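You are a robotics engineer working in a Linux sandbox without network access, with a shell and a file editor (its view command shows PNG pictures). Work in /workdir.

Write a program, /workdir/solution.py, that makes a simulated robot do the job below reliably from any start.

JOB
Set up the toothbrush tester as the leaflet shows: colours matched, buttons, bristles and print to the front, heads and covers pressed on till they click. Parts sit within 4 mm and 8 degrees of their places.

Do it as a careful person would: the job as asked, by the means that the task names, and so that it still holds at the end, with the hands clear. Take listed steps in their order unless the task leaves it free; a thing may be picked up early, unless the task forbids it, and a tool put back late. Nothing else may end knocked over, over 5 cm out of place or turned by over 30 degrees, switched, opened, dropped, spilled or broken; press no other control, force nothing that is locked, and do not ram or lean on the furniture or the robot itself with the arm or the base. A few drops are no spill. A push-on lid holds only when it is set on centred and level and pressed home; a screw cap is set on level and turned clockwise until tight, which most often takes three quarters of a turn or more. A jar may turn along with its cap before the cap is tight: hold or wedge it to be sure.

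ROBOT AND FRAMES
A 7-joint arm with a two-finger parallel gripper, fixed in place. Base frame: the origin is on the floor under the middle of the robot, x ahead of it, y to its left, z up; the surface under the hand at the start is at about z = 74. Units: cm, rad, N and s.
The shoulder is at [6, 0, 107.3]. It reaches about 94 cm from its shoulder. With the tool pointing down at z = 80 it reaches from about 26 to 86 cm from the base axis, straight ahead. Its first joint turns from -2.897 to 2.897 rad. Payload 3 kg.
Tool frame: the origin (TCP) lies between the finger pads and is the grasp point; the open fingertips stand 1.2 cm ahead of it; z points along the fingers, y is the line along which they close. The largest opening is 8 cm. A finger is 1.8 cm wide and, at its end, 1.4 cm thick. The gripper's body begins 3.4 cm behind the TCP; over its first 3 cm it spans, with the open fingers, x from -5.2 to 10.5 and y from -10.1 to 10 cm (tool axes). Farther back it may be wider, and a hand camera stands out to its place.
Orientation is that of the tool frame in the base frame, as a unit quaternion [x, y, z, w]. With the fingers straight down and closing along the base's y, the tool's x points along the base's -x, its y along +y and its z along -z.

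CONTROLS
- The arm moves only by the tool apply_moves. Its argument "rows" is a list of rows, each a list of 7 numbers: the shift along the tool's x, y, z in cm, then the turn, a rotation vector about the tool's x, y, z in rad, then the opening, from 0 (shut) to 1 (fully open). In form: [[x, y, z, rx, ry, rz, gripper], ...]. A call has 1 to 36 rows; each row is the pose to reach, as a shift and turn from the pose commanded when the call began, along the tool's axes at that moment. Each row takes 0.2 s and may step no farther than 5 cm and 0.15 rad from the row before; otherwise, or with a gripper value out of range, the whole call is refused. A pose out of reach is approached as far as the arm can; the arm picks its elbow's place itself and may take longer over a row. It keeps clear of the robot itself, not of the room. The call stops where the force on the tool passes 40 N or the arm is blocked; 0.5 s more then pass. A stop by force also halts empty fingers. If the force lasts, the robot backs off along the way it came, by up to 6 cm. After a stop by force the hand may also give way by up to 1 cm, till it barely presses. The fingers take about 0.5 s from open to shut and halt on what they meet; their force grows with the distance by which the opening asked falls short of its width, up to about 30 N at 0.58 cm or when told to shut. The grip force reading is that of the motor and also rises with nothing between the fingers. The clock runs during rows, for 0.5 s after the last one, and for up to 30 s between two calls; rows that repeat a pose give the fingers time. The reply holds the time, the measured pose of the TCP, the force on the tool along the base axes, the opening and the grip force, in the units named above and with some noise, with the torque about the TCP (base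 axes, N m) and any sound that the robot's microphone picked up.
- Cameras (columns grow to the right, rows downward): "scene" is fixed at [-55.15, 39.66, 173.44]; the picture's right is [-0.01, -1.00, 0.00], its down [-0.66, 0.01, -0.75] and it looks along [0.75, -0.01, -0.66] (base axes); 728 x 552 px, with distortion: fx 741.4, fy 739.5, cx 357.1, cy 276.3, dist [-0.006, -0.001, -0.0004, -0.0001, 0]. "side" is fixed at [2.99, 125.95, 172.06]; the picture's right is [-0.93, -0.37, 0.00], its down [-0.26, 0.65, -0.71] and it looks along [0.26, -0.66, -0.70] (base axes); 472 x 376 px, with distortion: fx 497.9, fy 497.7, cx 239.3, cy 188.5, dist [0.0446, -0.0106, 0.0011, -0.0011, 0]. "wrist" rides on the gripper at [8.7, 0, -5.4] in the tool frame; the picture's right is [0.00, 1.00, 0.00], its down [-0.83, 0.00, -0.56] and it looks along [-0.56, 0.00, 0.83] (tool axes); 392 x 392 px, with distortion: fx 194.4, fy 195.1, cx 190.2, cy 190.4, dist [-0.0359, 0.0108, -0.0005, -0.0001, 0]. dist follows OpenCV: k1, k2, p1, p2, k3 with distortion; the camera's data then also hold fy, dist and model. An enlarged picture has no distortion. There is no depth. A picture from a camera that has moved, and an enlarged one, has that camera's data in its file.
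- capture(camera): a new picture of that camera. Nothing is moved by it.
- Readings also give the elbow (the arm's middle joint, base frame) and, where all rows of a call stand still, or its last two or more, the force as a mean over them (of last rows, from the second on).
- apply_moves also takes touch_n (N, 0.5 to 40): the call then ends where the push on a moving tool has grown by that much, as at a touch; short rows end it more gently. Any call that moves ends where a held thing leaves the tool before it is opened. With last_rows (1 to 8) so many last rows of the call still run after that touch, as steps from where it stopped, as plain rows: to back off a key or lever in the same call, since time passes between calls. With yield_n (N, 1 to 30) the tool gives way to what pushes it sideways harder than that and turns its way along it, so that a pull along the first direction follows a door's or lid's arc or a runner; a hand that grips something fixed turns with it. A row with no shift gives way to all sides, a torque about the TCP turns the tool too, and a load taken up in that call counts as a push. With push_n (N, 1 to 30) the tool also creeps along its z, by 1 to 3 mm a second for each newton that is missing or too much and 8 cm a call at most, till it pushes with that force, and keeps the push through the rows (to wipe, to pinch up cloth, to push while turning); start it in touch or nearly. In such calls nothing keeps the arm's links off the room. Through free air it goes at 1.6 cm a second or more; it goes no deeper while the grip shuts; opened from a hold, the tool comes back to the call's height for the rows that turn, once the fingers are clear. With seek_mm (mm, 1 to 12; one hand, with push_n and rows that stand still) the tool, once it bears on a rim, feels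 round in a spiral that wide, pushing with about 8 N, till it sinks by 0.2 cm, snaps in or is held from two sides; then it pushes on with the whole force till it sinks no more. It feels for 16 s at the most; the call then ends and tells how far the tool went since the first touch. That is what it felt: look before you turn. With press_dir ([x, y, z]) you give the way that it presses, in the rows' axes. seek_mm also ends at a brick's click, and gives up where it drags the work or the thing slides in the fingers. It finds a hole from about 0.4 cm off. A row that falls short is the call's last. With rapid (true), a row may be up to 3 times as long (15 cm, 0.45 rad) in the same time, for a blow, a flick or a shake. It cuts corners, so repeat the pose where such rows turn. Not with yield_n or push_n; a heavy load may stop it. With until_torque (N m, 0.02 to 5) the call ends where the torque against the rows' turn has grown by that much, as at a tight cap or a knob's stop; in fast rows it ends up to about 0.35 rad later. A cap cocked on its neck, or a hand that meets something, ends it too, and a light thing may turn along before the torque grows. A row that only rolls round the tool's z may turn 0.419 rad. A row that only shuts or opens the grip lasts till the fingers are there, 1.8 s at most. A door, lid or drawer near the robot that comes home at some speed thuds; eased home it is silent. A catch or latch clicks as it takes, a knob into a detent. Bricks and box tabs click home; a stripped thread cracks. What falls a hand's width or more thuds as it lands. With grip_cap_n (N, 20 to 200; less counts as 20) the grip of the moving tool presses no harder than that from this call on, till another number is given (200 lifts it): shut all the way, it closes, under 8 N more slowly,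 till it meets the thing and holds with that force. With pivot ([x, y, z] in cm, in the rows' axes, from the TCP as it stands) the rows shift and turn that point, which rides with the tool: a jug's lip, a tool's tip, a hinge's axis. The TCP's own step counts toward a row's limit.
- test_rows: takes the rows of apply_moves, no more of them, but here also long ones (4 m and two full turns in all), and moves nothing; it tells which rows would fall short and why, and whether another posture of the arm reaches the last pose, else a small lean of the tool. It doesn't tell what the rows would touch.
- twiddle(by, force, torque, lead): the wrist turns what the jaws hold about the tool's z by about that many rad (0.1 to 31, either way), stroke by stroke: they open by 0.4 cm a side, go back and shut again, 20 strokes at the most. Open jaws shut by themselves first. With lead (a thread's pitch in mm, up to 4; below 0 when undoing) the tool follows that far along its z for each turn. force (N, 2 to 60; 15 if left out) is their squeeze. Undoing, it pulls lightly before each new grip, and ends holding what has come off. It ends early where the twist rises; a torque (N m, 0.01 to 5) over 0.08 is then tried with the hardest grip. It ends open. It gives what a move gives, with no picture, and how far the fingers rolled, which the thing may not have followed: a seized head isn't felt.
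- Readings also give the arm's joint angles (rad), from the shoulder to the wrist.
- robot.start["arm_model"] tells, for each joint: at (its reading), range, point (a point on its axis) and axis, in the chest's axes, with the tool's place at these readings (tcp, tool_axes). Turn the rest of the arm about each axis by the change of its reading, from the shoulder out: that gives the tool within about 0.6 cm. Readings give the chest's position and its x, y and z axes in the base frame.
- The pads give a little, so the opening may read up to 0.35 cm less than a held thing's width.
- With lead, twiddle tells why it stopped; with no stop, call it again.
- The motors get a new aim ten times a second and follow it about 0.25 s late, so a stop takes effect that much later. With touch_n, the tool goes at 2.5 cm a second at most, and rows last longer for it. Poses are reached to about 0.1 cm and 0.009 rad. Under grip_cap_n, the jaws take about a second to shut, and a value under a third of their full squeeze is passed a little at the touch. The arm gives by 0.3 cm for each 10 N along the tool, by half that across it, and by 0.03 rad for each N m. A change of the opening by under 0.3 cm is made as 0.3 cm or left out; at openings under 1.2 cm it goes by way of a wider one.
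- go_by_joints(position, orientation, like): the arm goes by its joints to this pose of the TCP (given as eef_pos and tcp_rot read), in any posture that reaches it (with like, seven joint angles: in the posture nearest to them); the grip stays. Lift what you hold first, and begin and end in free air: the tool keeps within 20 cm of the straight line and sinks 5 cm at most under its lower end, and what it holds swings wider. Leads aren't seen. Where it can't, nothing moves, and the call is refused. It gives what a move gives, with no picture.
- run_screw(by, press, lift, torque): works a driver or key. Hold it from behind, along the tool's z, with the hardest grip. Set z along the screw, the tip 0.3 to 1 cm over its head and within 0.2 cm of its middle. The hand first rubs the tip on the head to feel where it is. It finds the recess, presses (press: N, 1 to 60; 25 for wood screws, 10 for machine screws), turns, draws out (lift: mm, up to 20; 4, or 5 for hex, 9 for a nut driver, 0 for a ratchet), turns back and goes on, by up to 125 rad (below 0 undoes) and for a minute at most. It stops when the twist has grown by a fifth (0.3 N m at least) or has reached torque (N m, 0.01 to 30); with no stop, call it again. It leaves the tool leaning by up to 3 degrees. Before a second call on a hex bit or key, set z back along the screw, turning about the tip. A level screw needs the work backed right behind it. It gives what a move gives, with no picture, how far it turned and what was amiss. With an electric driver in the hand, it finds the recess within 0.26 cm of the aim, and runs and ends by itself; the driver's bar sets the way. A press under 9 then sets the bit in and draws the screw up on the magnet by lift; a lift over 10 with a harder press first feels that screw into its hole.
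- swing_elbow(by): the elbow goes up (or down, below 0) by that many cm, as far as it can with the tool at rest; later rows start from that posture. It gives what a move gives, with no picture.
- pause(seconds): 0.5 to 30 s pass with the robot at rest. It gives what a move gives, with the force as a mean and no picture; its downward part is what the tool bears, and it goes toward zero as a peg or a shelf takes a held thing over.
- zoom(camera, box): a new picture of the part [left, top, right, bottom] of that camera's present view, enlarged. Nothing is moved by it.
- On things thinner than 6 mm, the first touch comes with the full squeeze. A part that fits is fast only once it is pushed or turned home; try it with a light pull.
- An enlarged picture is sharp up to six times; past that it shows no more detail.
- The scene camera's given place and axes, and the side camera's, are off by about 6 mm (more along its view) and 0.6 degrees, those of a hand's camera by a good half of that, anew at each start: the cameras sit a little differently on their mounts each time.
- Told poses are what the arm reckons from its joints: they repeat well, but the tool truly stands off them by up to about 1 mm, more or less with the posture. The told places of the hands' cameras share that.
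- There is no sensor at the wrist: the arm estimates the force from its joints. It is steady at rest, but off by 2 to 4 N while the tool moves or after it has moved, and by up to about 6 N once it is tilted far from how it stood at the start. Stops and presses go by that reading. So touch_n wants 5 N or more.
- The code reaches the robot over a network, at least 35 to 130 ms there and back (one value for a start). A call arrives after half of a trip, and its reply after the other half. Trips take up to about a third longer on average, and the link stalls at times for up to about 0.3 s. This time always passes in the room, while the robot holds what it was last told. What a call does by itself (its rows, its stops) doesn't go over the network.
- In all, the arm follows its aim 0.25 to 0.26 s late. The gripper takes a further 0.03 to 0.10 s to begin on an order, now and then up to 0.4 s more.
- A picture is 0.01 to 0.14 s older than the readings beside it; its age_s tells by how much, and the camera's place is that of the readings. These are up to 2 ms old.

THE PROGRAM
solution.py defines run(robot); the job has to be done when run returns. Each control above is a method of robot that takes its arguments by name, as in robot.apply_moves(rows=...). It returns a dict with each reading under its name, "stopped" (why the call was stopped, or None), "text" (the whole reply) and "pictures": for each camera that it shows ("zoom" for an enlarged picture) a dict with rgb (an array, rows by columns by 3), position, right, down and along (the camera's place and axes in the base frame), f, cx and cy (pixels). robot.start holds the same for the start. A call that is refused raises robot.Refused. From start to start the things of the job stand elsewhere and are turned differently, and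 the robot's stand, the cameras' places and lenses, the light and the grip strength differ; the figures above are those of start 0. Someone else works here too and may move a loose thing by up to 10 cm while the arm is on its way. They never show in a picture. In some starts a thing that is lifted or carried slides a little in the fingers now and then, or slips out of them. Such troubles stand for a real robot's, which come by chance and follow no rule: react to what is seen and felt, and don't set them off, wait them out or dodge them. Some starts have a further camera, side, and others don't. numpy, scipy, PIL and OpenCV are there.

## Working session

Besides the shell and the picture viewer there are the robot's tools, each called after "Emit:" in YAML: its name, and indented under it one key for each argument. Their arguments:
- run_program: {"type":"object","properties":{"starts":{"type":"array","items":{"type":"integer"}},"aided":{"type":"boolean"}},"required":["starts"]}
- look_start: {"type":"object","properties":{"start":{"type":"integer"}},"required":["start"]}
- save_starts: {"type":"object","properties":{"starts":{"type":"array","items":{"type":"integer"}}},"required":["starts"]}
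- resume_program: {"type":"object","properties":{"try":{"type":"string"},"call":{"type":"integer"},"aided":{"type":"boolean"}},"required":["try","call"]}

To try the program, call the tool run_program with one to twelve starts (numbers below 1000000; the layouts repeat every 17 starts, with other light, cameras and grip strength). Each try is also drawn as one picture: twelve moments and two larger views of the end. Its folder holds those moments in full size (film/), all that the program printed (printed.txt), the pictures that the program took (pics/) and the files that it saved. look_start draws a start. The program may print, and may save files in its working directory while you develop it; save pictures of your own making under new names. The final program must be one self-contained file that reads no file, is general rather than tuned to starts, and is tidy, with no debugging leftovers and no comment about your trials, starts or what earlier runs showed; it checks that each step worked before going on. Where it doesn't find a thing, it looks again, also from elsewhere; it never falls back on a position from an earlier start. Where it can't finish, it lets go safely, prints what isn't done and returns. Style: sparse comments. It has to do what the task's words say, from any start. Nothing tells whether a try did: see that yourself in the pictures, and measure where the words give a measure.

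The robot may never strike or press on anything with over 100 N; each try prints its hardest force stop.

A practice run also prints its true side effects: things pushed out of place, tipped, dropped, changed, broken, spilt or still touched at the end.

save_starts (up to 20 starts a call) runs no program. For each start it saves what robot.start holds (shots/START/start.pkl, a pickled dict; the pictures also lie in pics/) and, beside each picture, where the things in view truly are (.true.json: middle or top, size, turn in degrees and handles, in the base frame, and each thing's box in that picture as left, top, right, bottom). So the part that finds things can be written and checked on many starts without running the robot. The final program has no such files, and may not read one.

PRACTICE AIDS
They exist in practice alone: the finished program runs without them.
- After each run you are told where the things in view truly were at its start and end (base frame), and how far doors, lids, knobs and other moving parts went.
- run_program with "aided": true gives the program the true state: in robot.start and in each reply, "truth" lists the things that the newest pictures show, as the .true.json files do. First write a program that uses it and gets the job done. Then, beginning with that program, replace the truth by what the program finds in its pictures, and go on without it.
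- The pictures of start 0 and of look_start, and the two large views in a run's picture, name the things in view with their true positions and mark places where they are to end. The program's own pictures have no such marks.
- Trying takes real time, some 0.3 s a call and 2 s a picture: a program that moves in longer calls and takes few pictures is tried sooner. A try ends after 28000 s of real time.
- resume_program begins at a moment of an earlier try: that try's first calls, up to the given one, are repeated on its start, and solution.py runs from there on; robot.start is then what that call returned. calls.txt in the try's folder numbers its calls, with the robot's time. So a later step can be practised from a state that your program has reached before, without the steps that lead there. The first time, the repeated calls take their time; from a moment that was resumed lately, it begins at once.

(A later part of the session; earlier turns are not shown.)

```bash
cd /workdir; cat src/3_*.py src/4_*.py
```

```text
# ---------------------------------------------------------------- pictures

CAMERA = pose((8.67, 0, -5.34), turn(-0.5971 * Y) @ turn(np.pi / 2 * Z))
INKS = {
    "teal": (-1, 0.8, 0.2), "pink": (1, -1, 0), "blue": (-0.5, -0.5, 1), "sky": (-1, 0, 1),
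    "black": (-0.33, -0.33, -0.33), "grey": (-0.33, -0.33, -0.33), "white": (0.4, 0.4, 0.2),
}


class View:
    """A picture, with its camera's pose and what of the hand is in the way."""

    def __init__(self, picture, camera, blinds=()):
        self.rgb = np.asarray(picture["rgb"])[..., :3].astype(np.float32)
        self.smooth = cv2.GaussianBlur(self.rgb, (0, 0), 0.9)
        self.f, self.centre = picture["f"], np.array([picture["cx"], picture["cy"]])
        self.camera = camera
        self.size = np.array(self.rgb.shape[1::-1])
        self.blind = self.draw(blinds, grow=2 + int(self.f / 150))

    def project(self, points):
        q = (points - self.camera[:3, 3]) @ self.camera[:3, :3]
        return self.centre + self.f * q[..., :2] / np.maximum(q[..., 2:], 0.3)

    def on_level(self, pixels, z):
        pixels = np.asarray(pixels, float)
        rays = np.concatenate([(pixels - self.centre) / self.f, np.ones_like(pixels[..., :1])], -1) @ self.camera[:3, :3].T
        return self.camera[:3, 3] + rays * (z - self.camera[2, 3]) / np.minimum(rays[..., 2:], -1e-3)

    def draw(self, pieces, grow=0):
        mask = np.zeros(self.rgb.shape[:2], np.uint8)
        for piece in pieces:
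            corners = np.clip(self.project(piece), -1e4, 1e4) * 16
            cv2.fillConvexPoly(mask, cv2.convexHull(corners.astype(np.int32)), 1, shift=4)
        if grow:
            mask = cv2.dilate(mask, cv2.getStructuringElement(cv2.MORPH_ELLIPSE, (2 * grow + 1,) * 2))
        return mask > 0

    def sample(self, pixels, image=None):
        pixels = np.asarray(pixels, np.float32).reshape(-1, *np.shape(pixels)[-2:])
        return cv2.remap(self.smooth if image is None else image, pixels, None, cv2.INTER_CUBIC,
                         borderMode=cv2.BORDER_REPLICATE)

    def shows(self, pixels, border=3):
        inside = ((pixels >= border) & (pixels < self.size - border)).all(-1)
        col, row = np.clip(pixels, 0, self.size - 1).astype(int).T
        return inside & ~self.blind[row, col]

    def scale(self, point):
        return self.f / ((point - self.camera[:3, 3]) @ self.camera[:3, 2])


def rim(view, vertices, T, step):
    """Points along the outline of a convex piece, their outward normals in the picture, and that outline."""
    pixels = view.project(apply(T, vertices))
    a = cv2.convexHull(pixels.astype(np.float32), returnPoints=False)[:, 0]
    b = np.roll(a, -1)
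    run = pixels[b] - pixels[a]
    length = np.maximum(norm(run), 1e-6)
    normals = np.c_[run[:, 1], -run[:, 0]] / length[:, None]
    normals *= np.sign(((pixels[a] - pixels[a].mean(0)) * normals).sum())
    n = int(np.clip(length.sum() / step, 8, 400))
    # A board that is seen edge-on shows its place only by its two ends, so these count for more.
    edge_on = len(vertices) == 8 and cv2.contourArea(pixels[a].astype(np.float32)) < 0.02 * length.sum() ** 2
    tips = edge_on & (length > 2) & (length < 0.04 * length.sum())
    length = np.where(tips, 0.2 * length.sum(), length)
    ends = np.cumsum(length)
    along = (np.arange(n) + 0.5) * ends[-1] / n
    k = np.searchsorted(ends, along)
    t = 1 - (ends[k] - along) / length[k]
    t = np.where(tips[k], 0.35 + 0.3 * t, t)[:, None]
    return vertices[a[k]] * (1 - t) + vertices[b[k]] * t, normals[k], (pixels[a], normals)


def outline(view, thing, T, others=(), step=5):
    """The edges of a thing that the view should show, as (points in the thing's frame, normals, ink)."""
    rims = [rim(view, vertices, T, step) for vertices, _ in thing.shape.solids]
    edges = []
    for i, ((points, normals, _), (_, ink)) in enumerate(zip(rims, thing.shape.solids)):
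        pixels = view.project(apply(T, points))
        keep = view.shows(pixels)
        for j, (_, _, (corners, sides)) in enumerate(rims):
            if j != i:
                keep &= ((pixels + 1.5 * normals) @ sides.T - (corners * sides).sum(1)).max(1) > 0.5
        edges.append((points[keep], normals[keep], ink or thing.ink))
    for vertices, ink, normal in thing.shape.marks:
        if angle(T[:3, :3] @ normal, view.camera[:3, 3] - apply(T, vertices.mean(0))) < 1.25:
            points, normals, _ = rim(view, vertices, T, step * 0.6)
            keep = view.shows(view.project(apply(T, points)))
            edges.append((points[keep], normals[keep], ink))
    for other in others:
        seen = [~other.hides(view.camera[:3, 3], apply(T, points)) for points, _, _ in edges]
        edges = [(points[keep], normals[keep], ink) for (points, normals, ink), keep in zip(edges, seen)]
    return [edge for edge in edges if len(edge[0])]


def in_front(view, thing, T, others):
    """Those of the other things that may hide some of this one."""
    pixels = view.project(thing.points(T))
    low, high = pixels.min(0) - 15, pixels.max(0) + 15
    spans = [(other, view.project(other.points())) for other in others if other is not thing]
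    return [other for other, span in spans if (span.max(0) > low).all() and (span.min(0) < high).all()]


def find_edges(view, pixels, normals, ink, reach):
    """Searches along each normal for the edge of a patch of that ink; gives its offset and how clear it is."""
    offsets = np.arange(-np.ceil(reach) - 3, np.ceil(reach) + 3.1, 0.5)
    spots = pixels[:, None] + normals[:, None] * offsets[:, None]
    side = 1.3 * normals[:, None, ::-1] * (1, -1)
    profile = (view.sample(spots) + view.sample(spots + side) + view.sample(spots - side)) / 3
    slope = np.gradient(profile, axis=1) * 2
    steep = norm(slope) / np.sqrt(3)
    fall = np.maximum(-slope @ np.array(INKS.get(ink, (0, 0, 0))), 0.35 * steep)
    level = profile.mean(2) + 15
    score = np.sqrt(fall / level) * np.exp(-0.5 * (offsets / (0.8 * reach + 0.5)) ** 2)
    score[:, :6] = score[:, -6:] = 0
    rows = np.arange(len(pixels))[:, None]
    near = score.argmax(1)[:, None].clip(4, len(offsets) - 5) + np.arange(-3, 4)
    best = near[rows, steep[rows, near].argmax(1)[:, None]]
    a, b, c = (steep[rows, best + k][:, 0] for k in (-1, 0, 1))
    offset = offsets[best[:, 0]] + 0.5 * np.clip(0.5 * (a - c) / np.minimum(a - 2 * b + c, -1e-6), -1, 1)
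    clear = np.clip((fall / level)[rows, near].max(1) / 0.012 - 0.5, 0, 1) * (b >= np.maximum(a, c))
    return offset, clear


def matches(view, thing, T, reach, others=()):
    """Pairs the thing's outline with edges in the picture: points, normals, found pixels and weights."""
    found = []
    for points, normals, ink in outline(view, thing, T, others):
        pixels = view.project(apply(T, points))
        offset, clear = find_edges(view, pixels, normals, ink, reach)
        found.append((points, normals, pixels + normals * offset[:, None], clear))
    if not found:
        return np.zeros((0, 3)), np.zeros((0, 2)), np.zeros((0, 2)), np.zeros(0)
    return tuple(np.concatenate(part) for part in zip(*found))


@dataclass
class Fit:
    T: np.ndarray
    met: int        # points of the outline that lie on an edge in the pictures
    missed: int

    @property
    def share(self):
        return self.met / max(self.met + self.missed, 25)


def fit(views, thing, T, slack, reach, others=(), frame=None):
    """Fits the thing's outline to the views, from pose T. slack is how far it may be off along and about the
    axes of frame (by default the room's axes at its middle), and reach how far its edges may be."""
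    frame = pose(thing.middle(T)) if frame is None else frame
    local = inverse(frame) @ T
    scales = [max(view.scale(thing.middle(T)), 0) for view in views]
    prior = 1 / np.append(np.maximum(slack, 1e-5), 0.2 + 0.01 * min(scales)) ** 2
    screens = [in_front(view, thing, T, others) for view in views]
    x = np.zeros(7)
    for share in (1, 1, 0.6, 0.35, 0.2, 0.1, 0, 0):
        spans = [np.clip(share * reach * scale, 2 + 0.03 * scale, 70) for scale in scales]
        pairs = [matches(view, thing, T, span, screen) for view, span, screen in zip(views, spans, screens)]
        for _ in range(4):
            H, g, met = np.diag(prior), -prior * x, []
            for view, span, scale, (points, normals, found, clear) in zip(views, spans, scales, pairs):
                world = apply(T, points)
                pixels = view.project(world)
                miss = ((found - pixels) * normals).sum(1) - x[6]
                depth = (world - view.camera[:3, 3]) @ view.camera[:3, 2]
                pull = np.c_[view.f * normals, -((pixels - view.centre) * normals).sum(1)] / depth[:, None]
                pull = pull @ view.camera[:3, :3].T @ frame[:3, :3]
                J = np.c_[pull, np.cross(apply(inverse(frame), world) - x[:3], pull), np.ones(len(miss))]
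                weight = 0.25 * clear / (1 + (miss / (0.35 * span)) ** 2) ** 2 / max(1, 0.2 * span) ** 2
                H += J.T @ (J * weight[:, None])
                g += J.T @ (miss * weight)
                met.append((clear > 0.3) & (abs(miss) < 1.0 + 0.012 * scale))
            x += np.linalg.solve(H, g)
            T = frame @ pose(x[:3], turn(x[3:6])) @ local
    met = np.concatenate(met)
    return Fit(T, int(met.sum()), int((~met).sum()))


def fit_held(view, part, tool, grip, opening, others, far=False):
    """Fits a part between the fingers; it counts as having slid only if that agrees clearly better."""
    fingers = Thing("fingers", "grey", tool, shape=Shape([(piece, None) for piece in finger_pieces(opening)]))
    settings = dict(others=[*others, fingers], frame=tool)
    if part.kind == "card":
        return fit([view], part, tool @ grip, (0.1, 0.05, 0.1, 0.01, 0.005, 0.01), 0.3, **settings)
    spin = 0.03 if part.kind in ROUND else 0.005
    still = fit([view], part, tool @ grip, (0.04, 0.04, 0.04, 0.005, 0.005, spin), 0.1, **settings)
    slides = [(0, 0)]
    if far:
        slides = [(swing, drop) for swing in np.linspace(-0.6, 0.6, 7) for drop in np.arange(-0.7, 3.6, 0.7)]
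    elif still.share < 0.85:
        slides = [(swing, drop) for swing in (0, -0.2, 0.2) for drop in (0, 0.5, 1.0)]
    starts = [shifted(tool @ pose(R=turn(swing * Y)) @ grip, -drop * Z) for swing, drop in slides]
    slid = best_fit([view], part, starts, (0.4, 0.05, 0.4, 0.01, 0.1, 3 * spin), 0.4, **settings)
    return slid if slid.share > still.share + 0.05 else still


def best_fit(views, thing, starts, *settings, **options):
    fits = [fit(views, thing, T, *settings, **options) for T in starts]
    return max(fits, key=lambda found: (thing.points(found.T)[:, 2].min() > TABLE - 0.4, found.met - found.missed))

# ---------------------------------------------------------------- finding things

# Bounds of brightness, log(red / green) and log(blue / green), all relative to the table.
TONES = {
    "teal": ((0.15, 1.4), (-9, -0.45), (-0.1, 0.32)),
    "pink": ((0.35, 2.0), (0.22, 9), (0.05, 0.4)),
    "blue": ((0.15, 1.0), (-9, 0.0), (0.36, 9)),
    "sky": ((0.6, 2.0), (-0.7, -0.09), (0.08, 0.45)),
    "white": ((1.2, 9), (-0.11, 0.09), (-0.07, 0.16)),
    "black": ((-9, 0.43), (-0.3, 0.2), (-0.03, 0.3)),
    "grey": ((0.15, 0.7), (-0.22, 0.12), (0.04, 0.28)),
    "table": ((0.62, 1.35), (-0.12, 0.12), (-0.1, 0.11)),
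}


@lru_cache(200)
def ink_map(view, ink, local=False):
    """How well each pixel agrees with an ink, from 0 to 1."""
    colour = view.smooth / np.median(view.smooth[~view.blind], 0)
    log, bright = np.log(colour + 0.03), colour.mean(2)
    if local:
        around = cv2.medianBlur(np.clip(bright[::4, ::4] * 100, 0, 255).astype(np.uint8), 15)
        bright = bright / np.clip(cv2.resize(around, view.size) / 100, 0.92, 1.25)
    tones = bright, log[..., 0] - log[..., 1], log[..., 2] - log[..., 1]
    return np.prod([np.clip(np.minimum(tone - low, high - tone) / soft + 0.5, 0, 1)
                    for tone, (low, high), soft in zip(tones, TONES[ink], (0.16, 0.1, 0.08))], 0)


def probes(thing, rest):
    """Points that show the thing's ink from above, and points just round it, for a thing at that pose."""
    if thing.kind in ("leaflet", "card"):
        half, low, high, lean = (21, 1, 26.5, 0.53) if thing.kind == "leaflet" else (10, 5, 14, 0)
        board = rest @ pose(R=np.c_[X, Y, Z + lean * Y])
        across, up = np.linspace(1 - half, half - 1, 8), np.linspace(low, high - 1, 5)
        around = box((-half - 2, half + 2), (0,), up), box(across[::2], (0,), (-2, high + 2))
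        return apply(board, box(across, (0,), up)), apply(board, np.vstack(around))
    body = thing.shape.solids[0][0] if thing.kind == "cradle" else np.vstack([v for v, ink in thing.shape.solids if not ink])
    middle, half = (body.max(0) + body.min(0)) / 2, np.ptp(body, axis=0) / 2
    counts = np.clip(half + 0.25, 1, 6).astype(int)
    steps = [np.linspace(-1, 1, n) * max(0.55 * h, h - 0.9) * (n > 1) for h, n in zip(half, counts)]
    inner, body = apply(rest, box(*steps) + middle), apply(rest, body)
    top = body[:, 2].max()
    inner[:, 2] += (top - inner[:, 2]) * (0.6 if top < TABLE + 4 else 0.15)
    corners = cv2.boxPoints(cv2.minAreaRect(body[:, :2].astype(np.float32)))
    outer = []
    for a, b in zip(corners, np.roll(corners, 1, 0)):
        away = unit((a + b) / 2 - corners.mean(0)) * (0.8 + 0.3 * min(top - TABLE, 3))
        outer += [(*(a + t * (b - a) + away), inner[:, 2].mean()) for t in (0.15, 0.5, 0.85)]
    return inner, np.array(outer)


def patch(centre, radius, step):
    span = np.arange(-radius, radius + 0.01, step)
    return box(centre[0] + span, centre[1] + span, (0,))


def search(views, thing, rests, spots, others):
    """Tries the thing at all spots, resting in each of the given ways; gives the best pose and its score."""
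    known = [(other, piece) for other in others for piece in other.pieces()]
    alike = [piece for other, piece in known if other.kind == "leaflet" or other.ink == thing.ink
             or (thing.ink == "black" and other.ink == "grey" and other.kind != thing.kind + " holder")]
    inks, rings = [], []
    for view in views:
        ink = ring = np.where(view.draw(alike, grow=3), 0.15, ink_map(view, thing.ink, thing.kind == "cradle"))
        if thing.kind in ("cradle", "cover"):
            ring = np.maximum(ink, (1 - ink_map(view, "table")) * ~view.draw([piece for _, piece in known], grow=3))
        inks.append(np.dstack([ink * ~view.blind, ~view.blind]).astype(np.float32))
        rings.append(np.dstack([ring * ~view.blind, ~view.blind]).astype(np.float32))

    def inked(places, points, images):
        total = 0
        for view, image in zip(views, images):
            pixels = view.project(places[:, None] + points).astype(np.float32)
            total += np.vstack([cv2.remap(image, part, None, cv2.INTER_LINEAR).mean(1)
                                for part in np.array_split(pixels, len(pixels) // 30000 + 1)])
        return total[:, 0] / (total[:, 1] + 0.2 * (min(len(views), 5) - total[:, 1]).clip(0))

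    level = probes(thing, rests[0])[0].mean(0) * Z
    spots = spots[inked(spots, level[None], [cv2.dilate(image, np.ones((13, 13))) for image in inks]) > 0.3]
    for refuted in thing.refuted:
        spots = spots[norm(spots[:, :2] - refuted[:2]) > 1.5]
    best = None, 0.0
    for rest in rests if len(spots) else ():
        inner, outer = probes(thing, rest)
        places = spots - inner.mean(0) * (1, 1, 0)
        score = inked(places, inner, inks) - inked(places, outer, rings)
        if score.max() > best[1]:
            ties = places[(score > score.max() - 0.03) & (norm(places - places[score.argmax()]) < 3)]
            best = shifted(rest, ties.mean(0)), score.max()
    return best


# ---------------------------------------------------------------- what stands where

STORED = {"handle": 0.6, "head": 1.2, "card": 0.4}      # height of a part's foot in its holder
FLAT = (1.5, 1.5, 0, 0, 0, 0.2)
TIPS = {                                                # turns from upright in which a fallen part may rest
    "cradle": [0 * X, 1.57 * X, 1.57 * Y, 2.7 * X, 2.6 * Y],
    "handle": [tip * X for tip in (0, 1.57, 1.3, 1.85, 0.9)],
    "head": [tip * X for tip in (0, 1.57, 1.3, 1.85)],
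    "cover": [0 * X, 1.57 * X, np.pi * X],
    "card": [tip * X for tip in (0, 1.57, -1.57, 1.3, -1.3, 0.6, -0.6)],
}


def likenesses(thing, T):
    """The turns of a thing about its own axis that look much alike."""
    count, period = {"cradle": (2, np.pi), "cover": (2, np.pi / 2), "handle": (8, 2 * np.pi),
                     "head": (8, 2 * np.pi)}.get(thing.kind, (1, 0))
    return [T @ standing(0, 0, 0, k * period / count) for k in range(count)]


class Table:
    """The things of the job, and where they were last seen."""

    def __init__(self):
        self.plinth, self.leaflet = Thing("plinth", "blue"), Thing("leaflet", "white")
        self.holders = {kind: Thing(name + " holder", "grey")
                        for kind, name in (("handle", "handle"), ("head", "head"), ("card", "poster"))}
        self.parts = [Thing("cradle", "white") for _ in POCKETS]
        self.parts += [Thing(kind, ink) for kind in ("handle", "head", "cover") for ink in COLOURS]
        self.parts.append(Thing("card", "sky"))
        self.views = []

    def known(self, *but):
        things = self.plinth, self.leaflet, *self.holders.values(), *self.parts
        return [thing for thing in things if thing.T is not None and thing not in but]

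    def raised(self, spots):
        """The spots, lifted onto the plinth or a holder where they lie over one."""
        spots = spots.copy()
        for stand in self.known(self.leaflet, *self.parts):
            top = stand.shape.solids[0][0].max(0)
            spots[(abs(apply(inverse(stand.T), spots))[:, :2] < top[:2]).all(1), 2] = top[2]
        return spots

    def seek(self, views, thing, centre, radius):
        """Looks for an upright thing round a centre; notes its pose if it is there."""
        large = np.ptp(thing.shape.vertices[:, 0]) > 10
        count = 22 if large else 8 if thing.kind == "cradle" else 1
        yaws = np.arctan2(centre[1], centre[0]) - np.pi / 2 + wrap(np.arange(count) * np.pi / count, np.pi)
        rests = [standing(0, 0, TABLE + STORED.get(thing.kind, 0), yaw) for yaw in yaws]
        T, score = search(views, thing, rests, patch(centre, radius, 1.0 if large else 0.45), self.known(thing))
        thing.T = None
        if score > (0.6 if thing.kind == "cover" else 0.33):
            starts = [T] if thing.kind in ROUND else likenesses(thing, T)
            slack = FLAT[:5] + (0 if thing.kind in ROUND else 0.2,)
            found = best_fit(views, thing, starts, slack, 3 if large else 0.7, self.known())
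            thing.T = found.T if found.share > 0.45 else None if large else T
        return thing.T is not None

    def seek_stored(self, views, part):
        """Looks for a part in the sockets of its holder."""
        holder = self.holders[part.kind]
        if holder.T is None:
            return False
        sockets = apply(holder.T, box(SOCKETS[part.kind], (0,), (0,))) * (1, 1, 0)
        rest = pose((0, 0, TABLE + STORED[part.kind]), holder.T[:3, :3])
        T, score = search(views, part, [rest], np.vstack([patch(s, 0.3, 0.15) for s in sockets]), self.known(part))
        part.T = shifted(rest, sockets[norm(sockets - T[:3, 3]).argmin()]) if score > 0.2 else None
        return part.T is not None

    def guesses(self, views, part, spots):
        """For each way that a fallen part may rest, the pose that its colour suggests; the likeliest first."""
        found = []
        for tip in TIPS[part.kind]:
            rests = [part.resting(turn(yaw * Z) @ turn(tip)) for yaw in np.arange(24) * np.pi / 12]
            lifted = self.raised(spots)
            found.append(search(views, part, rests, np.vstack([spots, lifted[lifted[:, 2] > 0]]), self.known(part)))
        return [T for T, score in sorted(found, key=lambda guess: -guess[1]) if score > 0.3]

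    def settle(self, views, part):
        """Measures the whole pose of a fallen part in close views; tells whether it is there."""
        starts, pivot = [part.T], pose(part.shape.vertices.mean(0))
        for T in self.guesses(views, part, patch(part.middle(), 3, 0.3)):
            if part.kind in ROUND:
                ends = [T] if T[2, 2] > 0.9 else [T, T @ pivot @ pose(R=turn(np.pi * Y)) @ inverse(pivot)]
                starts += [like for end in ends for like in likenesses(part, end)[::2]]
            else:
                middle = pose(part.middle(T))
                yaws = np.arange(12) * np.pi / 6 if part.kind != "card" else (0, np.pi)
                starts += [middle @ standing(0, 0, 0, yaw) @ inverse(middle) @ T for yaw in yaws]
        settings = (1, 1, 0.5, 0.1, 0.1, 0.3), 0.6 + 0.06 * part.size, self.known()
        found = best_fit(views, part, starts, *settings)
        if found.share < 0.9:
            centred = [shifted(T, (part.middle(found.T) - part.middle(T)) * (1, 1, 0)) for T in starts]
            found = best_fit(views, part, [found.T] + centred, *settings)
        found = best_fit(views, part, likenesses(part, found.T), (0.5, 0.5, 0.5, 0.2, 0.2, 0.2), 0.4, self.known())
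        if found.share > 0.55:
            part.T = found.T
        return found.share > 0.55

    def tell_front(self, views, card):
        """Turns the card's pose so that the dark band at the foot of its print is in front."""
        view = max(views, key=lambda view: abs(unit(apply(inverse(card.T), view.camera[:3, 3]))[1]))
        reds = []
        for z in (3.0, 7.0):
            points = apply(card.T, box(np.arange(-9, 9.1, 0.5), (0,), (z,)))
            free = ~np.any([other.hides(view.camera[:3, 3], points) for other in self.known(card)], 0)
            reds.append(np.median(view.sample(view.project(points[free if free.any() else ~free]))[..., 0]))
        if (reds[0] < 0.6 * reds[1]) != (apply(inverse(card.T), view.camera[:3, 3])[1] < 0):
            card.T = card.T @ standing(0, 0, 0, np.pi)

    def take_stock(self, views, held=None):
        """Finds the leaflet, the holders and the loose parts; gives the parts that it could not find."""
        self.views, centre = views, self.plinth.T[:3, 3]
        loose = [part for part in self.parts if not part.done and part is not held]
        for part in loose:
            part.T = None
        self.follow(views, self.leaflet, centre, 60)
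        for kind in ("card", "handle", "head", "cradle", "cover"):
            parts = sorted((part for part in loose if part.kind == kind and not part.fallen),
                           key=lambda part: part.ink != "pink")
            holder = self.holders.get(kind)
            if holder and parts and self.seek(views, parts[0], centre, 65):
                self.follow(views, holder, parts[0].T[:3, 3], 8)
            elif holder and holder.T is not None:
                self.follow(views, holder, holder.T[:3, 3], 14)
            for part in parts:
                if kind not in ROUND or not self.seek_stored(views, part):
                    self.seek(views, part, centre, 65)
        for part in loose:
            if part.fallen:
                part.T = next(iter(self.guesses(views, part, patch(centre, 65, 0.6))), None)
        return [part for part in loose if part.T is None]

    def follow(self, views, thing, centre, radius):
        """Looks for a large thing unless it is seen where it was. It keeps its pose if it is not found."""
        before = thing.T
        if before is None or fit(views, thing, before, (0.2, 0.2, 0, 0, 0, 0.01), 0.3, self.known()).share < 0.6:
            if not self.seek(views, thing, centre, radius):
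                thing.T = before

    def bare(self, points):
        """Whether the last wide pictures show the bare table at all these points."""
        seen = np.zeros(len(points))
        for view in self.views:
            pixels = view.project(points)
            seen = np.maximum(seen, view.sample(pixels, ink_map(view, "table"))[0] * view.shows(pixels))
        return seen > 0.6

    def bears(self, part, T):
        """Whether the table reaches under the whole of the part, were it at T."""
        points = part.points(T)
        corners = cv2.boxPoints(cv2.minAreaRect(points[:, :2].astype(np.float32)))
        return self.bare(np.c_[corners, np.full(4, TABLE)]).all()

    def read_labels(self, view):
        """Gives each part its place, by the colours of the labels on the plinth's front."""
        spots = [view.project(apply(self.plinth.T, box(u + np.linspace(-1.5, 1.5, 7), (-6,), (1.3, 1.5, 1.7))))
                 for u in POCKETS]
        labels = np.log([np.median(view.sample(pixels)[0], 0) + 3 for pixels in spots])
        redness = labels[:, 0] - labels[:, 1]
        teal, black, pink = np.argsort(redness)
        if min(redness[pink] - redness[black], redness[black] - redness[teal]) < 0.2:
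            return False
        for k, pocket in enumerate((teal, pink, black)):
            cradle, handle, head, cover = self.parts[k:12:3]
            cradle.base, cradle.seat = self.plinth, (POCKETS[pocket], -1.2, 2.3)
            handle.base, handle.seat = cradle, (0, 0, 2.2)
            head.base, head.seat = handle, (0, 0, 13.0)
            cover.base, cover.seat = head, (0, -0.3, 5.1)
        self.parts[-1].base, self.parts[-1].seat = self.plinth, (0, 4.6, 1.2)
        return True
```

```bash
cd /workdir; cat src/5_*.py src/6_*.py src/7_*.py
```

```text
# ---------------------------------------------------------------- the arm

# Places from the wrist's centre, along the sixth axis and towards the elbow, and the arm's radius there.
LIMBS = np.array([(0, 0, 5), (4, 0, 5.3), (8, 0, 5.3), (9, 7, 3.5), (8.5, 13, 3.5), (5, 18, 5), (0, 22, 6), (0, 30, 7)])


class Arm:
    """Moves the tool, keeps track of where it is and was told to be, and models the arm's reach."""

    def __init__(self, robot):
        self.robot = robot
        self.sounds = []
        self.read(robot.start)
        self.aim = self.at.copy()
        self.width = min(self.opening, 8.0)
        model = robot.start["arm_model"]
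        chest = pose(robot.start["chest position"], np.array(robot.start["chest axes"]).T)
        self.zero, self.limits = np.array(model["at"]), np.array(model["range"])
        self.pivots = apply(chest, model["point"])
        self.axes = np.array([unit(chest[:3, :3] @ axis) for axis in model["axis"]])
        self.tool = chest @ pose(model["tcp"], Rotation.from_matrix(np.array(model["tool_axes"]).T).as_matrix())

    def read(self, reply):
        self.at = pose(reply["eef_pos"], Rotation.from_quat(reply["tcp_rot"]).as_matrix())
        self.joints = np.array(reply["joint angles"])
        self.opening, self.force = reply["opening"], np.array(reply["force"])
        if reply.get("heard"):
            self.sounds.append(str(reply["heard"]))
        return reply.get("stopped")

    def chain(self, q):
        T, pivots, axes = np.eye(4), np.empty((7, 3)), np.empty((7, 3))
        for i in range(7):
            pivots[i], axes[i] = apply(T, self.pivots[i]), T[:3, :3] @ self.axes[i]
            R = turn(self.axes[i] * (q[i] - self.zero[i]))
            T = T @ pose(self.pivots[i] - R @ self.pivots[i], R)
        return T @ self.tool, pivots, axes

    def limbs(self, q):
        """Balls that fill the wrist and the forearm, as their centres and radii."""
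        _, pivots, axes = self.chain(q)
        back = axes[4] * np.sign(axes[4] @ (pivots[3] - pivots[5]))
        return pivots[5] + LIMBS[:, :2] @ np.array([axes[5], back]), LIMBS[:, 2]

    def bearing(self, T):
        d = T[..., :3, 3] - self.pivots[0]
        return np.arctan2(d[..., 1], d[..., 0])

    def roll(self, T):
        """About what the last joint reads at this pose."""
        middle = self.limits[6].mean()
        return middle + wrap(self.bearing(T) + np.pi - twist_of(T) - middle)

    def solve(self, T):
        """Joint angles, elbow up, that reach the pose with some room to spare; None if there are none."""
        q = np.array([self.bearing(T), 0.3, 0, 1.9, 0, 0.9, self.roll(T)])
        low, high = self.limits[:, 0] + 0.08, self.limits[:, 1] - 0.08
        low[3], high[3] = 0.56, self.limits[3, 1] - 0.02
        for _ in range(40):
            tool, pivots, axes = self.chain(q)
            error = np.r_[(T[:3, 3] - tool[:3, 3]) / 40, cv2.Rodrigues(T[:3, :3] @ tool[:3, :3].T)[0][:, 0]]
            if norm(error) < 2e-3:
                return q
            J = np.vstack([np.cross(axes, tool[:3, 3] - pivots).T / 40, axes.T]) * (1, 1, 0, 1, 1, 1, 1)
            step = J.T @ np.linalg.solve(J @ J.T + 1e-3 * np.eye(6), error)
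            q = np.clip(q + step / max(1, norm(step) / 0.5), low, high)
        return None

    def line(self, A, B, step=4.0, ease=False):
        """Poses from A to B; the tool turns the way round that the last joint allows."""
        swing_a, yaw_a, swing_b, yaw_b = swing_of(A), twist_of(A), swing_of(B), twist_of(B)
        spin, sweep = wrap(yaw_b - yaw_a), self.bearing(B) - self.bearing(A)
        if abs(spin - sweep) > 0.4:
            spin = sweep - self.roll(B) + self.roll(A)
        rows = max(norm(B[:3, 3] - A[:3, 3]) / step, (abs(spin) + norm(swing_b - swing_a)) / 0.13)
        n = max(1, int(np.ceil(rows * (1.3 if ease else 1))))
        ts = np.arange(1, n + 1) / n
        if ease:
            ts = ts - 0.28 * np.sin(2 * np.pi * ts) / (2 * np.pi)
        return [pose(A[:3, 3] + t * (B[:3, 3] - A[:3, 3]),
                     turn(swing_a + t * (swing_b - swing_a)) @ down(yaw_a + t * spin)) for t in ts]

    def follow(self, poses, **options):
        """Runs the tool through the poses; tells whether it got through without a stop."""
        for i in range(0, len(poses), 36):
            steps = [inverse(self.aim) @ T for T in poses[i:i + 36]]
            turns = [rotvec(step) for step in steps]
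            for k in range(1, len(turns)):
                if norm(turns[k] - turns[k - 1]) > 3:
                    turns[k] = turns[k] - 2 * np.pi * unit(turns[k])
            rows = [[*map(float, step[:3, 3]), *map(float, w), self.width / 8] for step, w in zip(steps, turns)]
            stopped = self.read(self.robot.apply_moves(rows=rows, **options))
            self.aim = pose(poses[i:i + 36][-1][:3, 3], turn(rotvec(poses[i:i + 36][-1])))
            if stopped:
                same_axes = norm(rotvec(inverse(self.at) @ self.aim)) < 0.015 and "measured" not in stopped
                self.aim = pose(self.at[:3, 3], (self.aim if same_axes else self.at)[:3, :3])
                return False
        return True

    def through(self, stations, step=3.6):
        """Free moves along straight lines, to rest at the last station."""
        poses = [self.aim]
        for T in stations:
            poses += self.line(poses[-1], T, step, ease=True)
        arrived = self.follow(poses[1:] + poses[-1:])
        off = inverse(self.at) @ self.aim
        if norm(off[:3, 3]) > 0.35 or norm(rotvec(off)) > 0.02:
            self.aim = self.at.copy()
        off = inverse(self.at) @ stations[-1]
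        return arrived and norm(off[:3, 3]) < 0.8 and norm(rotvec(off)) < 0.04

    def by_joints(self, T, like):
        stopped = self.read(self.robot.go_by_joints(position=T[:3, 3].tolist(), like=like.tolist(),
                                                    orientation=Rotation.from_matrix(T[:3, :3]).as_quat().tolist()))
        self.aim = self.at.copy() if stopped else T
        return not stopped

    def raise_elbow(self):
        """Brings the elbow, which drifts as the tool travels, back up to where the model has it."""
        start, goal = self.joints, self.solve(self.aim)
        if goal is None or abs(goal - start)[6] > 2:
            return True
        count = int(abs(goal - start).max() / 0.4 + 0.7)
        try:
            return all(self.by_joints(self.aim, start + (goal - start) * (k + 1) / count) for k in range(count))
        except self.robot.Refused:
            return True

    def shift(self, d, step=1.0, **options):
        return self.follow(self.line(self.aim, shifted(self.aim, d), step) + [shifted(self.aim, d)], **options)

    def trim(self, T, step=0.8, **options):
        """A short move that takes the measured pose, rather than the commanded one, to T."""
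        target = pose(self.aim[:3, 3] + T[:3, 3] - self.at[:3, 3], T[:3, :3] @ self.at[:3, :3].T @ self.aim[:3, :3])
        return self.follow(self.line(self.aim, target, step) + [target], **options)

    def press(self, poses, **options):
        """Runs the tool through the poses while it finds its own height by pressing down."""
        self.follow(poses, press_dir=[float(v) for v in -self.aim[2, :3]], **options)
        self.aim = pose(self.at[:3, 3], self.aim[:3, :3])

    def jaws(self, width, rows=3, **options):
        self.width = float(np.clip(width, 0, 8))
        self.follow([self.aim] * rows, **options)


class Eye:
    """The wrist camera."""

    def __init__(self, arm):
        self.arm = arm
        self.mount = CAMERA.copy()
        self.lens = arm.robot.capture(camera="wrist")["pictures"]["wrist"]

    def zoom(self, frame, held=False):
        picture = self.arm.robot.zoom(camera="wrist", box=[int(v) for v in frame])["pictures"]["zoom"]
        axes = np.stack([picture["right"], picture["down"], picture["along"]], 1)
        tool = pose(self.arm.at[:3, 3], Rotation.from_matrix(axes @ CAMERA[:3, :3].T).as_matrix())
        hand = [box((-3, 2.0), (-10, 10), (-5, -3.4))] + ([] if held else finger_pieces(self.arm.opening))
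        view = View(picture, tool @ self.mount, [apply(tool, piece) for piece in hand])
        view.tool = tool
        return view

    def wide(self, load=()):
        view = self.zoom((0, 0, *self.lens["rgb"].shape[1::-1]))
        view.blind |= view.draw(load, grow=6)
        return view

    def shoot(self, points, margin=0.5, held=False):
        """An enlarged picture that just takes in these points."""
        q = apply(inverse(self.arm.at @ self.mount), points)
        depth = np.maximum(q[:, 2:], 1)
        pixels = self.lens["f"] * q[:, :2] / depth + (self.lens["cx"], self.lens["cy"])
        size = np.array(self.lens["rgb"].shape[1::-1])
        low, high = np.clip(pixels.min(0), 0, size), np.clip(pixels.max(0), 0, size)
        half = np.clip((high - low).max() / 2 + 3 + margin * self.lens["f"] / depth.mean(), size.max() / 12, size.min() / 2)
        middle = np.clip((low + high) / 2, half, size - half)
        return self.zoom((*(middle - half), *(middle + half)), held)

    def station(self, target, yaw, elevation, distance):
        """The tool pose from which the camera sees the target a little above the fingers."""
        R = down(yaw, elevation - 1.13)
        sight = np.array([np.cos(yaw) * np.cos(elevation), np.sin(yaw) * np.cos(elevation), np.sin(elevation)])
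        return pose(target + distance * sight - R @ CAMERA[:3, 3], R)

    def calibrate(self, views, plinth):
        """Finds how the camera really sits on the hand, and the plinth's pose, from views of the plinth's top."""
        start = plinth.T

        def place(x):
            for view in views:
                view.camera = view.tool @ CAMERA @ pose(x[:3], turn(x[3:6]))
            return start @ standing(*x[6:10])

        def misses(x):
            T = place(x)
            edges = [(((found - view.project(apply(T, points))) * normals).sum(1) - x[10]) * clear
                     for view, (points, normals, found, clear) in zip(views, pairs)]
            return np.concatenate(edges + [x[:3] / 0.5, x[3:6] / 0.01, x[10:] / 0.3])

        x = np.zeros(11)
        for reach in (20, 14, 9, 5, 3, 2):
            pairs = [matches(view, plinth, place(x), reach) for view in views]
            result = optimize.least_squares(misses, x, loss="cauchy", f_scale=reach / 4,
                                            x_scale=[1] * 3 + [0.03] * 3 + [1] * 3 + [0.05, 10])
            x = result.x
        plinth.T = place(x)
        self.mount = CAMERA @ pose(x[:3], turn(x[3:6]))
        return np.median(abs(result.fun[result.fun != 0]))


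# ---------------------------------------------------------------- planning

HOVER = 6.0
LOW = 4.7                       # a load is carried at least this high over the table
NOTHING = np.zeros((1, 3))      # stands for no surface at all
SYMMETRY = {"cradle": 2, "cover": 4}


@dataclass(eq=False)
class Grasp:
    T: np.ndarray       # the tool's pose in the thing's frame
    width: float
    cost: float = 0.0
    play: float = 1.8   # how much wider the fingers stand as they come down
    skew: float = 0.0   # how far the hand must lean across the thing to reach it

    def tool(self, T):
        return T @ self.T @ pose(R=turn(self.skew * X))


def grasps(points, yaws, tilts, width, cost=0.0):
    return [Grasp(pose(point, down(yaw, tilt)), width, cost + 0.05 * k)
            for k, point in enumerate(points) for yaw in yaws for tilt in tilts]


FRONT, BACK = -np.pi / 2, np.pi / 2
TILTS = (0, -0.25, 0.25, -0.5, 0.5)
ASIDE = (0, -0.5, 0.5, -1, 1, -1.57, 1.57, -2.3, 2.3, 3.14)
GRASPS = {
    "cradle": [grasp for yaw, width in ((FRONT, 4.0), (BACK, 4.0), (0, 4.8), (np.pi, 4.8)) for grasp in
               grasps([(0, 0, 2.2), (0, 0, 2.55)], [yaw], TILTS + (-0.8, 0.8), width, 0.01 * width)
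               + grasps([turn(yaw * Z) @ (-1.4, 0, 2.3)], [yaw], (0.55, 0.65, 0.8), width)],
    "handle": [grasp for a in ASIDE for grasp in grasps([(0, 0, 12)], [FRONT + a], TILTS, 2.35, 0.3 * abs(a))],
    "head": [grasp for a in ASIDE for grasp in grasps([(0, 0, 4.9)], [FRONT + a], TILTS, 0.9, 0.3 * abs(a))],
    "cover": grasps([(0, 0, 1.6), (0, 0, 1.9)], (FRONT, BACK, 0, np.pi), TILTS, 1.9),
    "card": [grasp for side in (-1, 1) for way, cost in ((1, 0), (-1, 2.5)) for grasp in
             grasps([(9.0 * side, 0, 13.0)], [0 if side * way > 0 else np.pi],
                    -way * np.array([0, 0.3, 0.6, 0.97, 1.08, 1.2]), 0.3, cost)],
}
# Where a lying part is taken: heights along its axis, and how far above that axis.
LYING = {"cradle": ((2.45, 1.7, 1.1), (0, 0.7, 1.4)), "handle": ((11.3, 9.5), (0.1, 0.45, 0.8)),
         "head": ((4.9,), (0.4, 0.7, 0.95)), "cover": ((1.5, 1.0), (0.45, 0.8)), "card": ((), ())}


def grasps_for(part):
    """The ways to take a part as it rests."""
    R = part.T[:3, :3]
    if R[2, 2] > 0.8:
        return GRASPS[part.kind]
    heights, lifts = LYING[part.kind]
    size = np.ptp(part.shape.vertices, axis=0)
    if part.kind in ROUND:
        across = [(unit(np.cross(R[:, 2], Z)), 2.45 if part.kind == "handle" else 0.9, heights)]
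    else:
        across = [(R[:, k], size[k], heights if k < 2 else (size[k] / 2,)) for k in range(3) if abs(R[2, k]) < 0.35]
    found = []
    for axis, width, heights in across:
        for y in (axis, -axis):
            z = -unit(Z - y * y[2])
            axes = np.c_[np.cross(y, z), y, z]
            found += [Grasp(inverse(part.T) @ pose(apply(part.T, height * Z) - lift * z, axes @ turn(tilt * Y)),
                            width, 0.05 * k + 0.3 * lift)
                      for k, height in enumerate(heights) for lift in lifts for tilt in np.arange(-0.45, 0.8, 0.15)]
    return found


def hand_boxes(opening):
    """Lowest and highest (x, |y|, z) of boxes round the hand, in the tool frame. The first three are a finger."""
    h = opening / 2
    return np.array([[(-0.95, h, -1.1), (0.95, h + 1.45, 1.22)],
                     [(-1.1, h + 0.4, -2.0), (1.1, h + 2.2, -0.6)],
                     [(-1.3, h + 0.4, -3.4), (1.3, h + 2.9, -2.0)],
                     [(-3.3, -3.3, -11), (3.3, 10.3, -3.4)],
                     [(-5.3, -2.3, -9), (10.6, 2.3, -3.4)],
                     [(-5.5, -5.5, -30), (5.5, 5.5, -11)]])


def box_gap(points, low, high):
    if not len(points):
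        return np.inf
    out = np.maximum(low - points, points - high)
    return (norm(np.maximum(out, 0)) + np.minimum(out.max(1), 0)).min()


class Planner:
    """Finds grasps and paths that the arm reaches and that keep clear of the things on the table."""

    def __init__(self, arm, table):
        self.arm, self.table = arm, table

    def surfaces(self, *but):
        return np.vstack([NOTHING] + [apply(thing.T, thing.shape.skin) for thing in self.table.known(*but)])

    def clearance(self, T, opening, surfaces, load=None):
        """The least gap from the hand, or from a load (thing, its pose in the tool frame), to these surfaces
        and the table. The fingers count as 0.3 cm thinner."""
        local = apply(inverse(T), surfaces[norm(surfaces - T[:3, 3]) < 34])
        folded = np.c_[local[:, 0], abs(local[:, 1]), local[:, 2]]
        gaps = []
        for i, (low, high) in enumerate(hand_boxes(opening)):
            lowest = apply(T, box(*zip(low * (1, 0, 1) - high * Y, high)))[:, 2].min()
            gaps.append(min(box_gap(folded, low, high), lowest - TABLE) + 0.3 * (i < 3))
        if load:
            thing, grip = load
            corners = thing.shape.vertices
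            gaps += [box_gap(apply(inverse(grip), local), corners.min(0), corners.max(0)),
                     thing.points(T @ grip)[:, 2].min() - TABLE]
        return min(gaps)

    def elbow_room(self, T, surfaces, drift=0.0):
        """The least gap from the wrist and forearm to these surfaces. It counts as small where the elbow
        or the wrist is stretched, and as negative beyond the arm's reach."""
        joints = self.arm.solve(T)
        if joints is None:
            return -1.0
        centres, radii = self.arm.limbs(joints)
        gaps = np.minimum(centres[:, 2] - TABLE, cdist(centres, surfaces).min(1)) - radii - drift
        return min(*gaps, 8 * joints[3] - 2.9, 1.6 + 8 * abs(joints[5]), 20 - 10 * abs(joints[4]))

    def reachable(self, T, surfaces, drift=0.0):
        return self.elbow_room(T, surfaces, drift) > 1.5

    def risk(self, part, T, grasp, surfaces):
        """What it costs that the arm comes near other things as it comes down on the part, were that at T."""
        tool, opening = grasp.tool(T), grasp.width + grasp.play
        own = apply(inverse(grasp.T), part.shape.skin)
        if min(box_gap(np.c_[own[:, 0], abs(own[:, 1]), own[:, 2]], *b) for b in hand_boxes(opening)[3:]) < 0.3:
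            return np.inf
        hand = min(self.clearance(shifted(tool, rise * Z), opening, surfaces) for rise in (0, 1.5, 3.5, HOVER))
        arm = hand > 0.42 and min(self.elbow_room(shifted(tool, rise * Z), surfaces) for rise in (0, HOVER))
        return 0.3 * max(0.7 - hand, 0) + 0.3 * max(4.5 - arm, 0) if arm > 1.5 else np.inf

    def takes(self, part, *ignored, among=None):
        """The grasps with which the hand gets at the part where it is."""
        surfaces, found = self.surfaces(part, *ignored), []
        for grasp in grasps_for(part) if among is None else among:
            options = [grasp, replace(grasp, play=0.9, cost=grasp.cost + 0.7)]
            if part.kind == "card":
                options += [replace(grasp, skew=skew, cost=grasp.cost + 5) for skew in (-0.06, 0.06, -0.13, 0.13)]
            for option in options:
                risk = self.risk(part, part.T, option, surfaces)
                if risk < np.inf:
                    found.append(replace(option, cost=option.cost + risk))
                    break
        return [grasp for grasp in found if not grasp.skew] or found

    def link(self, part, options, targets, check=None):
        """The best of the grasps that serves at one of the targets, given as (pose, cost), with that pose."""
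        if not options or not targets:
            return None
        surfaces, holds = self.surfaces(part), np.array([grasp.T for grasp in options])
        tools = np.array([T for T, _ in targets])[:, None] @ holds
        shunned = [sum(norm(rotvec(inverse(hold) @ T)) < 0.2 for T in part.shunned) for hold in holds]
        costs = (lean_of(tools) ** 2 + lean_of(part.T @ holds) ** 2 + 0.3 * np.array(shunned)
                 + 0.04 * abs(wrap(twist_of(tools) - self.arm.bearing(tools) - np.pi))
                 + np.add.outer([cost for _, cost in targets], [grasp.cost for grasp in options]))
        lowest = (tools[..., 2, :3] @ box((-5.3, 10.6), (0,), (-3.4,)).T).min(-1) + tools[..., 2, 3]
        costs[(lean_of(tools) > 1.45) | (lowest < TABLE + 0.4)] = np.inf
        least, best = np.inf, None
        for i, k in zip(*np.unravel_index(np.argsort(costs, axis=None, kind="stable"), costs.shape)):
            if costs[i, k] >= least:
                break
            grasp, target = options[k], targets[i][0]
            total = costs[i, k] + self.risk(part, target, Grasp(grasp.T, grasp.width), surfaces)
            if total < least and (check is None or check(grasp, target)):
                least, best = total, (grasp, target)
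        return best

    def room(self, part, T, surfaces):
        """The gap round the part, were it at T."""
        corners = part.shape.vertices
        return box_gap(apply(inverse(T), surfaces), corners.min(0), corners.max(0))

    def stopovers(self, part):
        """Poses on free spots of the table, with their costs, from which the part is easier to take."""
        surfaces, plinth = self.surfaces(part), self.table.plinth.T
        spots = apply(plinth, box(np.arange(-39, 40, 3), np.arange(-18, 16, 3), (0,)))
        around = lathe((0, 4))[::4]
        spots = spots[self.table.bare((spots[:, None] + around).reshape(-1, 3)).reshape(len(spots), -1).all(1)]
        room = np.minimum(cdist(spots[:, :2], surfaces[:, :2]).min(1), 13)
        chosen = []
        for k in np.argsort(0.25 * abs(norm(spots[:, :2]) - 52) - room):
            if room[k] > 4 and len(chosen) < 6 and all(norm(spots[k] - spot) > 8 for spot in chosen):
                chosen.append(spots[k])
        tips = [(0.4, 1)] if part.kind in SYMMETRY else []
        if tips and part.T[2, 2] < -0.5:
            tips += [(1.57, 2), (2.2 if part.kind == "cover" else 1.95, 2.5)]
        rests = [(np.eye(3), 0.0)] + [(turn(tip * axis), cost) for tip, cost in tips for axis in (X, -X, Y, -Y)]
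        if part.T[2, 2] < 0.8 and part.kind != "card":
            rests.append((part.T[:3, :3], 5))
        found = []
        for k, spot in enumerate(chosen):
            for R, cost in rests:
                for yaw in np.arange(12) * np.pi / 6:
                    T = part.resting(turn(yaw * Z) @ R)
                    T = shifted(T, (spot - part.middle(T)) * (1, 1, 0))
                    if self.room(part, T, surfaces) > 2 and self.table.bears(part, T):
                        found.append((T, cost + 0.1 * k))
        return found

    def obstacles(self, part):
        """A grasp that only loose parts are in the way of, and those parts."""
        loose = [other for other in self.table.known(part) if other.kind in ROUND and not other.done]
        choices = [(grasp, [other for other in loose if self.hinders(other, other.T, part, grasp)])
                   for grasp in self.takes(part, *loose)]
        return min(choices, key=lambda choice: len(choice[1]) + choice[0].cost, default=(None, []))

    def hinders(self, other, T, part, grasp):
        return self.risk(part, part.T, grasp, apply(T, other.shape.skin)) > self.risk(part, part.T, grasp, NOTHING) + 0.4

    def way_out(self, part):
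        """Where to set the shut fingertips on a part that is hemmed in, and the shift that draws it clear."""
        surfaces, skin = self.surfaces(part), apply(part.T, part.shape.skin)
        top = skin[skin[:, 2] > skin[:, 2].max() - 0.1].mean(0)
        others = surfaces[surfaces[:, 2] > skin[:, 2].min() + 0.2]
        ways = [way for way in lathe((0, 4.5))[::2] if self.table.bears(part, shifted(part.T, way))]
        merits = [sum(self.room(part, shifted(part.T, t * way), others) for t in (0.2, 0.5, 1))
                  - 2 * max(norm((top + way)[:2]) - 80, 0) for way in ways]
        hands = [down(self.arm.bearing(part.T) + np.pi + aside, tilt) for tilt in (0, -0.15, 0.15, -0.4, 0.4, -0.65, 0.65)
                 for aside in sorted(np.arange(-11, 13) * np.pi / 12, key=abs)]
        for k in np.argsort(merits)[:-4:-1]:
            for R in hands:
                edges = box((-0.9, 0.9), (0,), (1.2,)) @ R.T
                edges = edges[edges[:, 2] < edges[:, 2].min() + 0.3]
                for lead in (0, 0.4, 0.8)[:1 + len(edges)]:
                    tool = pose(top + lead * unit(ways[k]) - edges.mean(0), R)
                    stations = [shifted(tool, d) for d in (0 * Z, ways[k], ways[k] / 2, 1.5 * Z, HOVER * Z)]
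                    if (all(self.clearance(T, 0, surfaces) > 0.55 for T in stations)
                            and all(self.reachable(T, surfaces) for T in stations)):
                        return tool, ways[k]
        return None

    def low_road(self, goal, opening, load):
        """Two low stations on a line before the plinth; from the second, the load can rise beside the goal."""
        arm, plinth, surfaces = self.arm, self.table.plinth.T, self.surfaces(load[0])
        for distance in range(8, 15):
            for tilt in (0, 0.12, 0.25):
                top = pose(goal[:3, 3] - distance * plinth[:3, 1], down(yaw_of(plinth) + FRONT, tilt))
                foot = shifted(top, (TABLE + LOW - load[0].points(top @ load[1])[:, 2].min()) * Z)
                corner = shifted(foot, (arm.aim - foot)[:3, 3] @ plinth[:3, 0] * plinth[:3, 0])
                poses = [corner] + arm.line(corner, foot, 2.0) + arm.line(foot, top, 2.0)
                if (all(self.clearance(T, opening, surfaces, load) > 2.05 for T in poses)
                        and all(self.reachable(T, surfaces, drift=4) for T in poses[::-3])):
                    return corner, foot
        return ()

    def path(self, goal, opening, load=None):
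        """Two stations, over the start and over the goal, drawn in where the arm's reach is short."""
        arm, start = self.arm, self.arm.aim
        surfaces = self.surfaces(*(load or ())[:1])
        if not self.reachable(goal, surfaces):
            return None
        ends = start, goal
        needs = [min(1.5, self.clearance(T, opening, surfaces, load) - 0.15) for T in ends]
        near = norm(goal[:2, 3] - start[:2, 3]) < 3 and norm(rotvec(inverse(start) @ goal)) < 0.3

        def clear(poses, need):
            return all(self.clearance(T, opening, surfaces, load) >= need for T in poses)

        @cache
        def station(end, height, pull):
            T = ends[end]
            over = shifted(T, (height - T[2, 3]) * Z - pull * turn(arm.bearing(T) * Z) @ X)
            leg = arm.line(T, over, 1.5)
            fine = np.allclose(over, T) or all(self.reachable(T, surfaces) for T in leg[::-5]) and clear(leg, needs[end])
            return over if fine else None

        heights = np.r_[start[2, 3], goal[2, 3], np.arange(TABLE + 8, TABLE + 60, 2.5)]
        options = [(z, *pulls) for z in heights for pulls in box((0, 6, 14, 24), (0, 6, 14, 24), (0,))[:, :2]]
        for height, *pulls in sorted(options, key=lambda o: abs(o[0] - start[2, 3]) + abs(o[0] - goal[2, 3])
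                                     - 0.1 * o[0] + 1.5 * (o[1] + o[2])):
            first, second = (station(end, height, pull) for end, pull in enumerate(pulls))
            if first is None or second is None:
                continue
            across = arm.line(first, second, 2.0)
            if near and clear(across, min(needs)):
                return first, second
            if load and min(load[0].points(T @ load[1])[:, 2].min() for T in across) < TABLE + LOW - 0.2:
                continue
            if clear(across, 2.0) and all(self.reachable(T, surfaces, drift=4) for T in across[::-3]):
                return first, second
        return None
```

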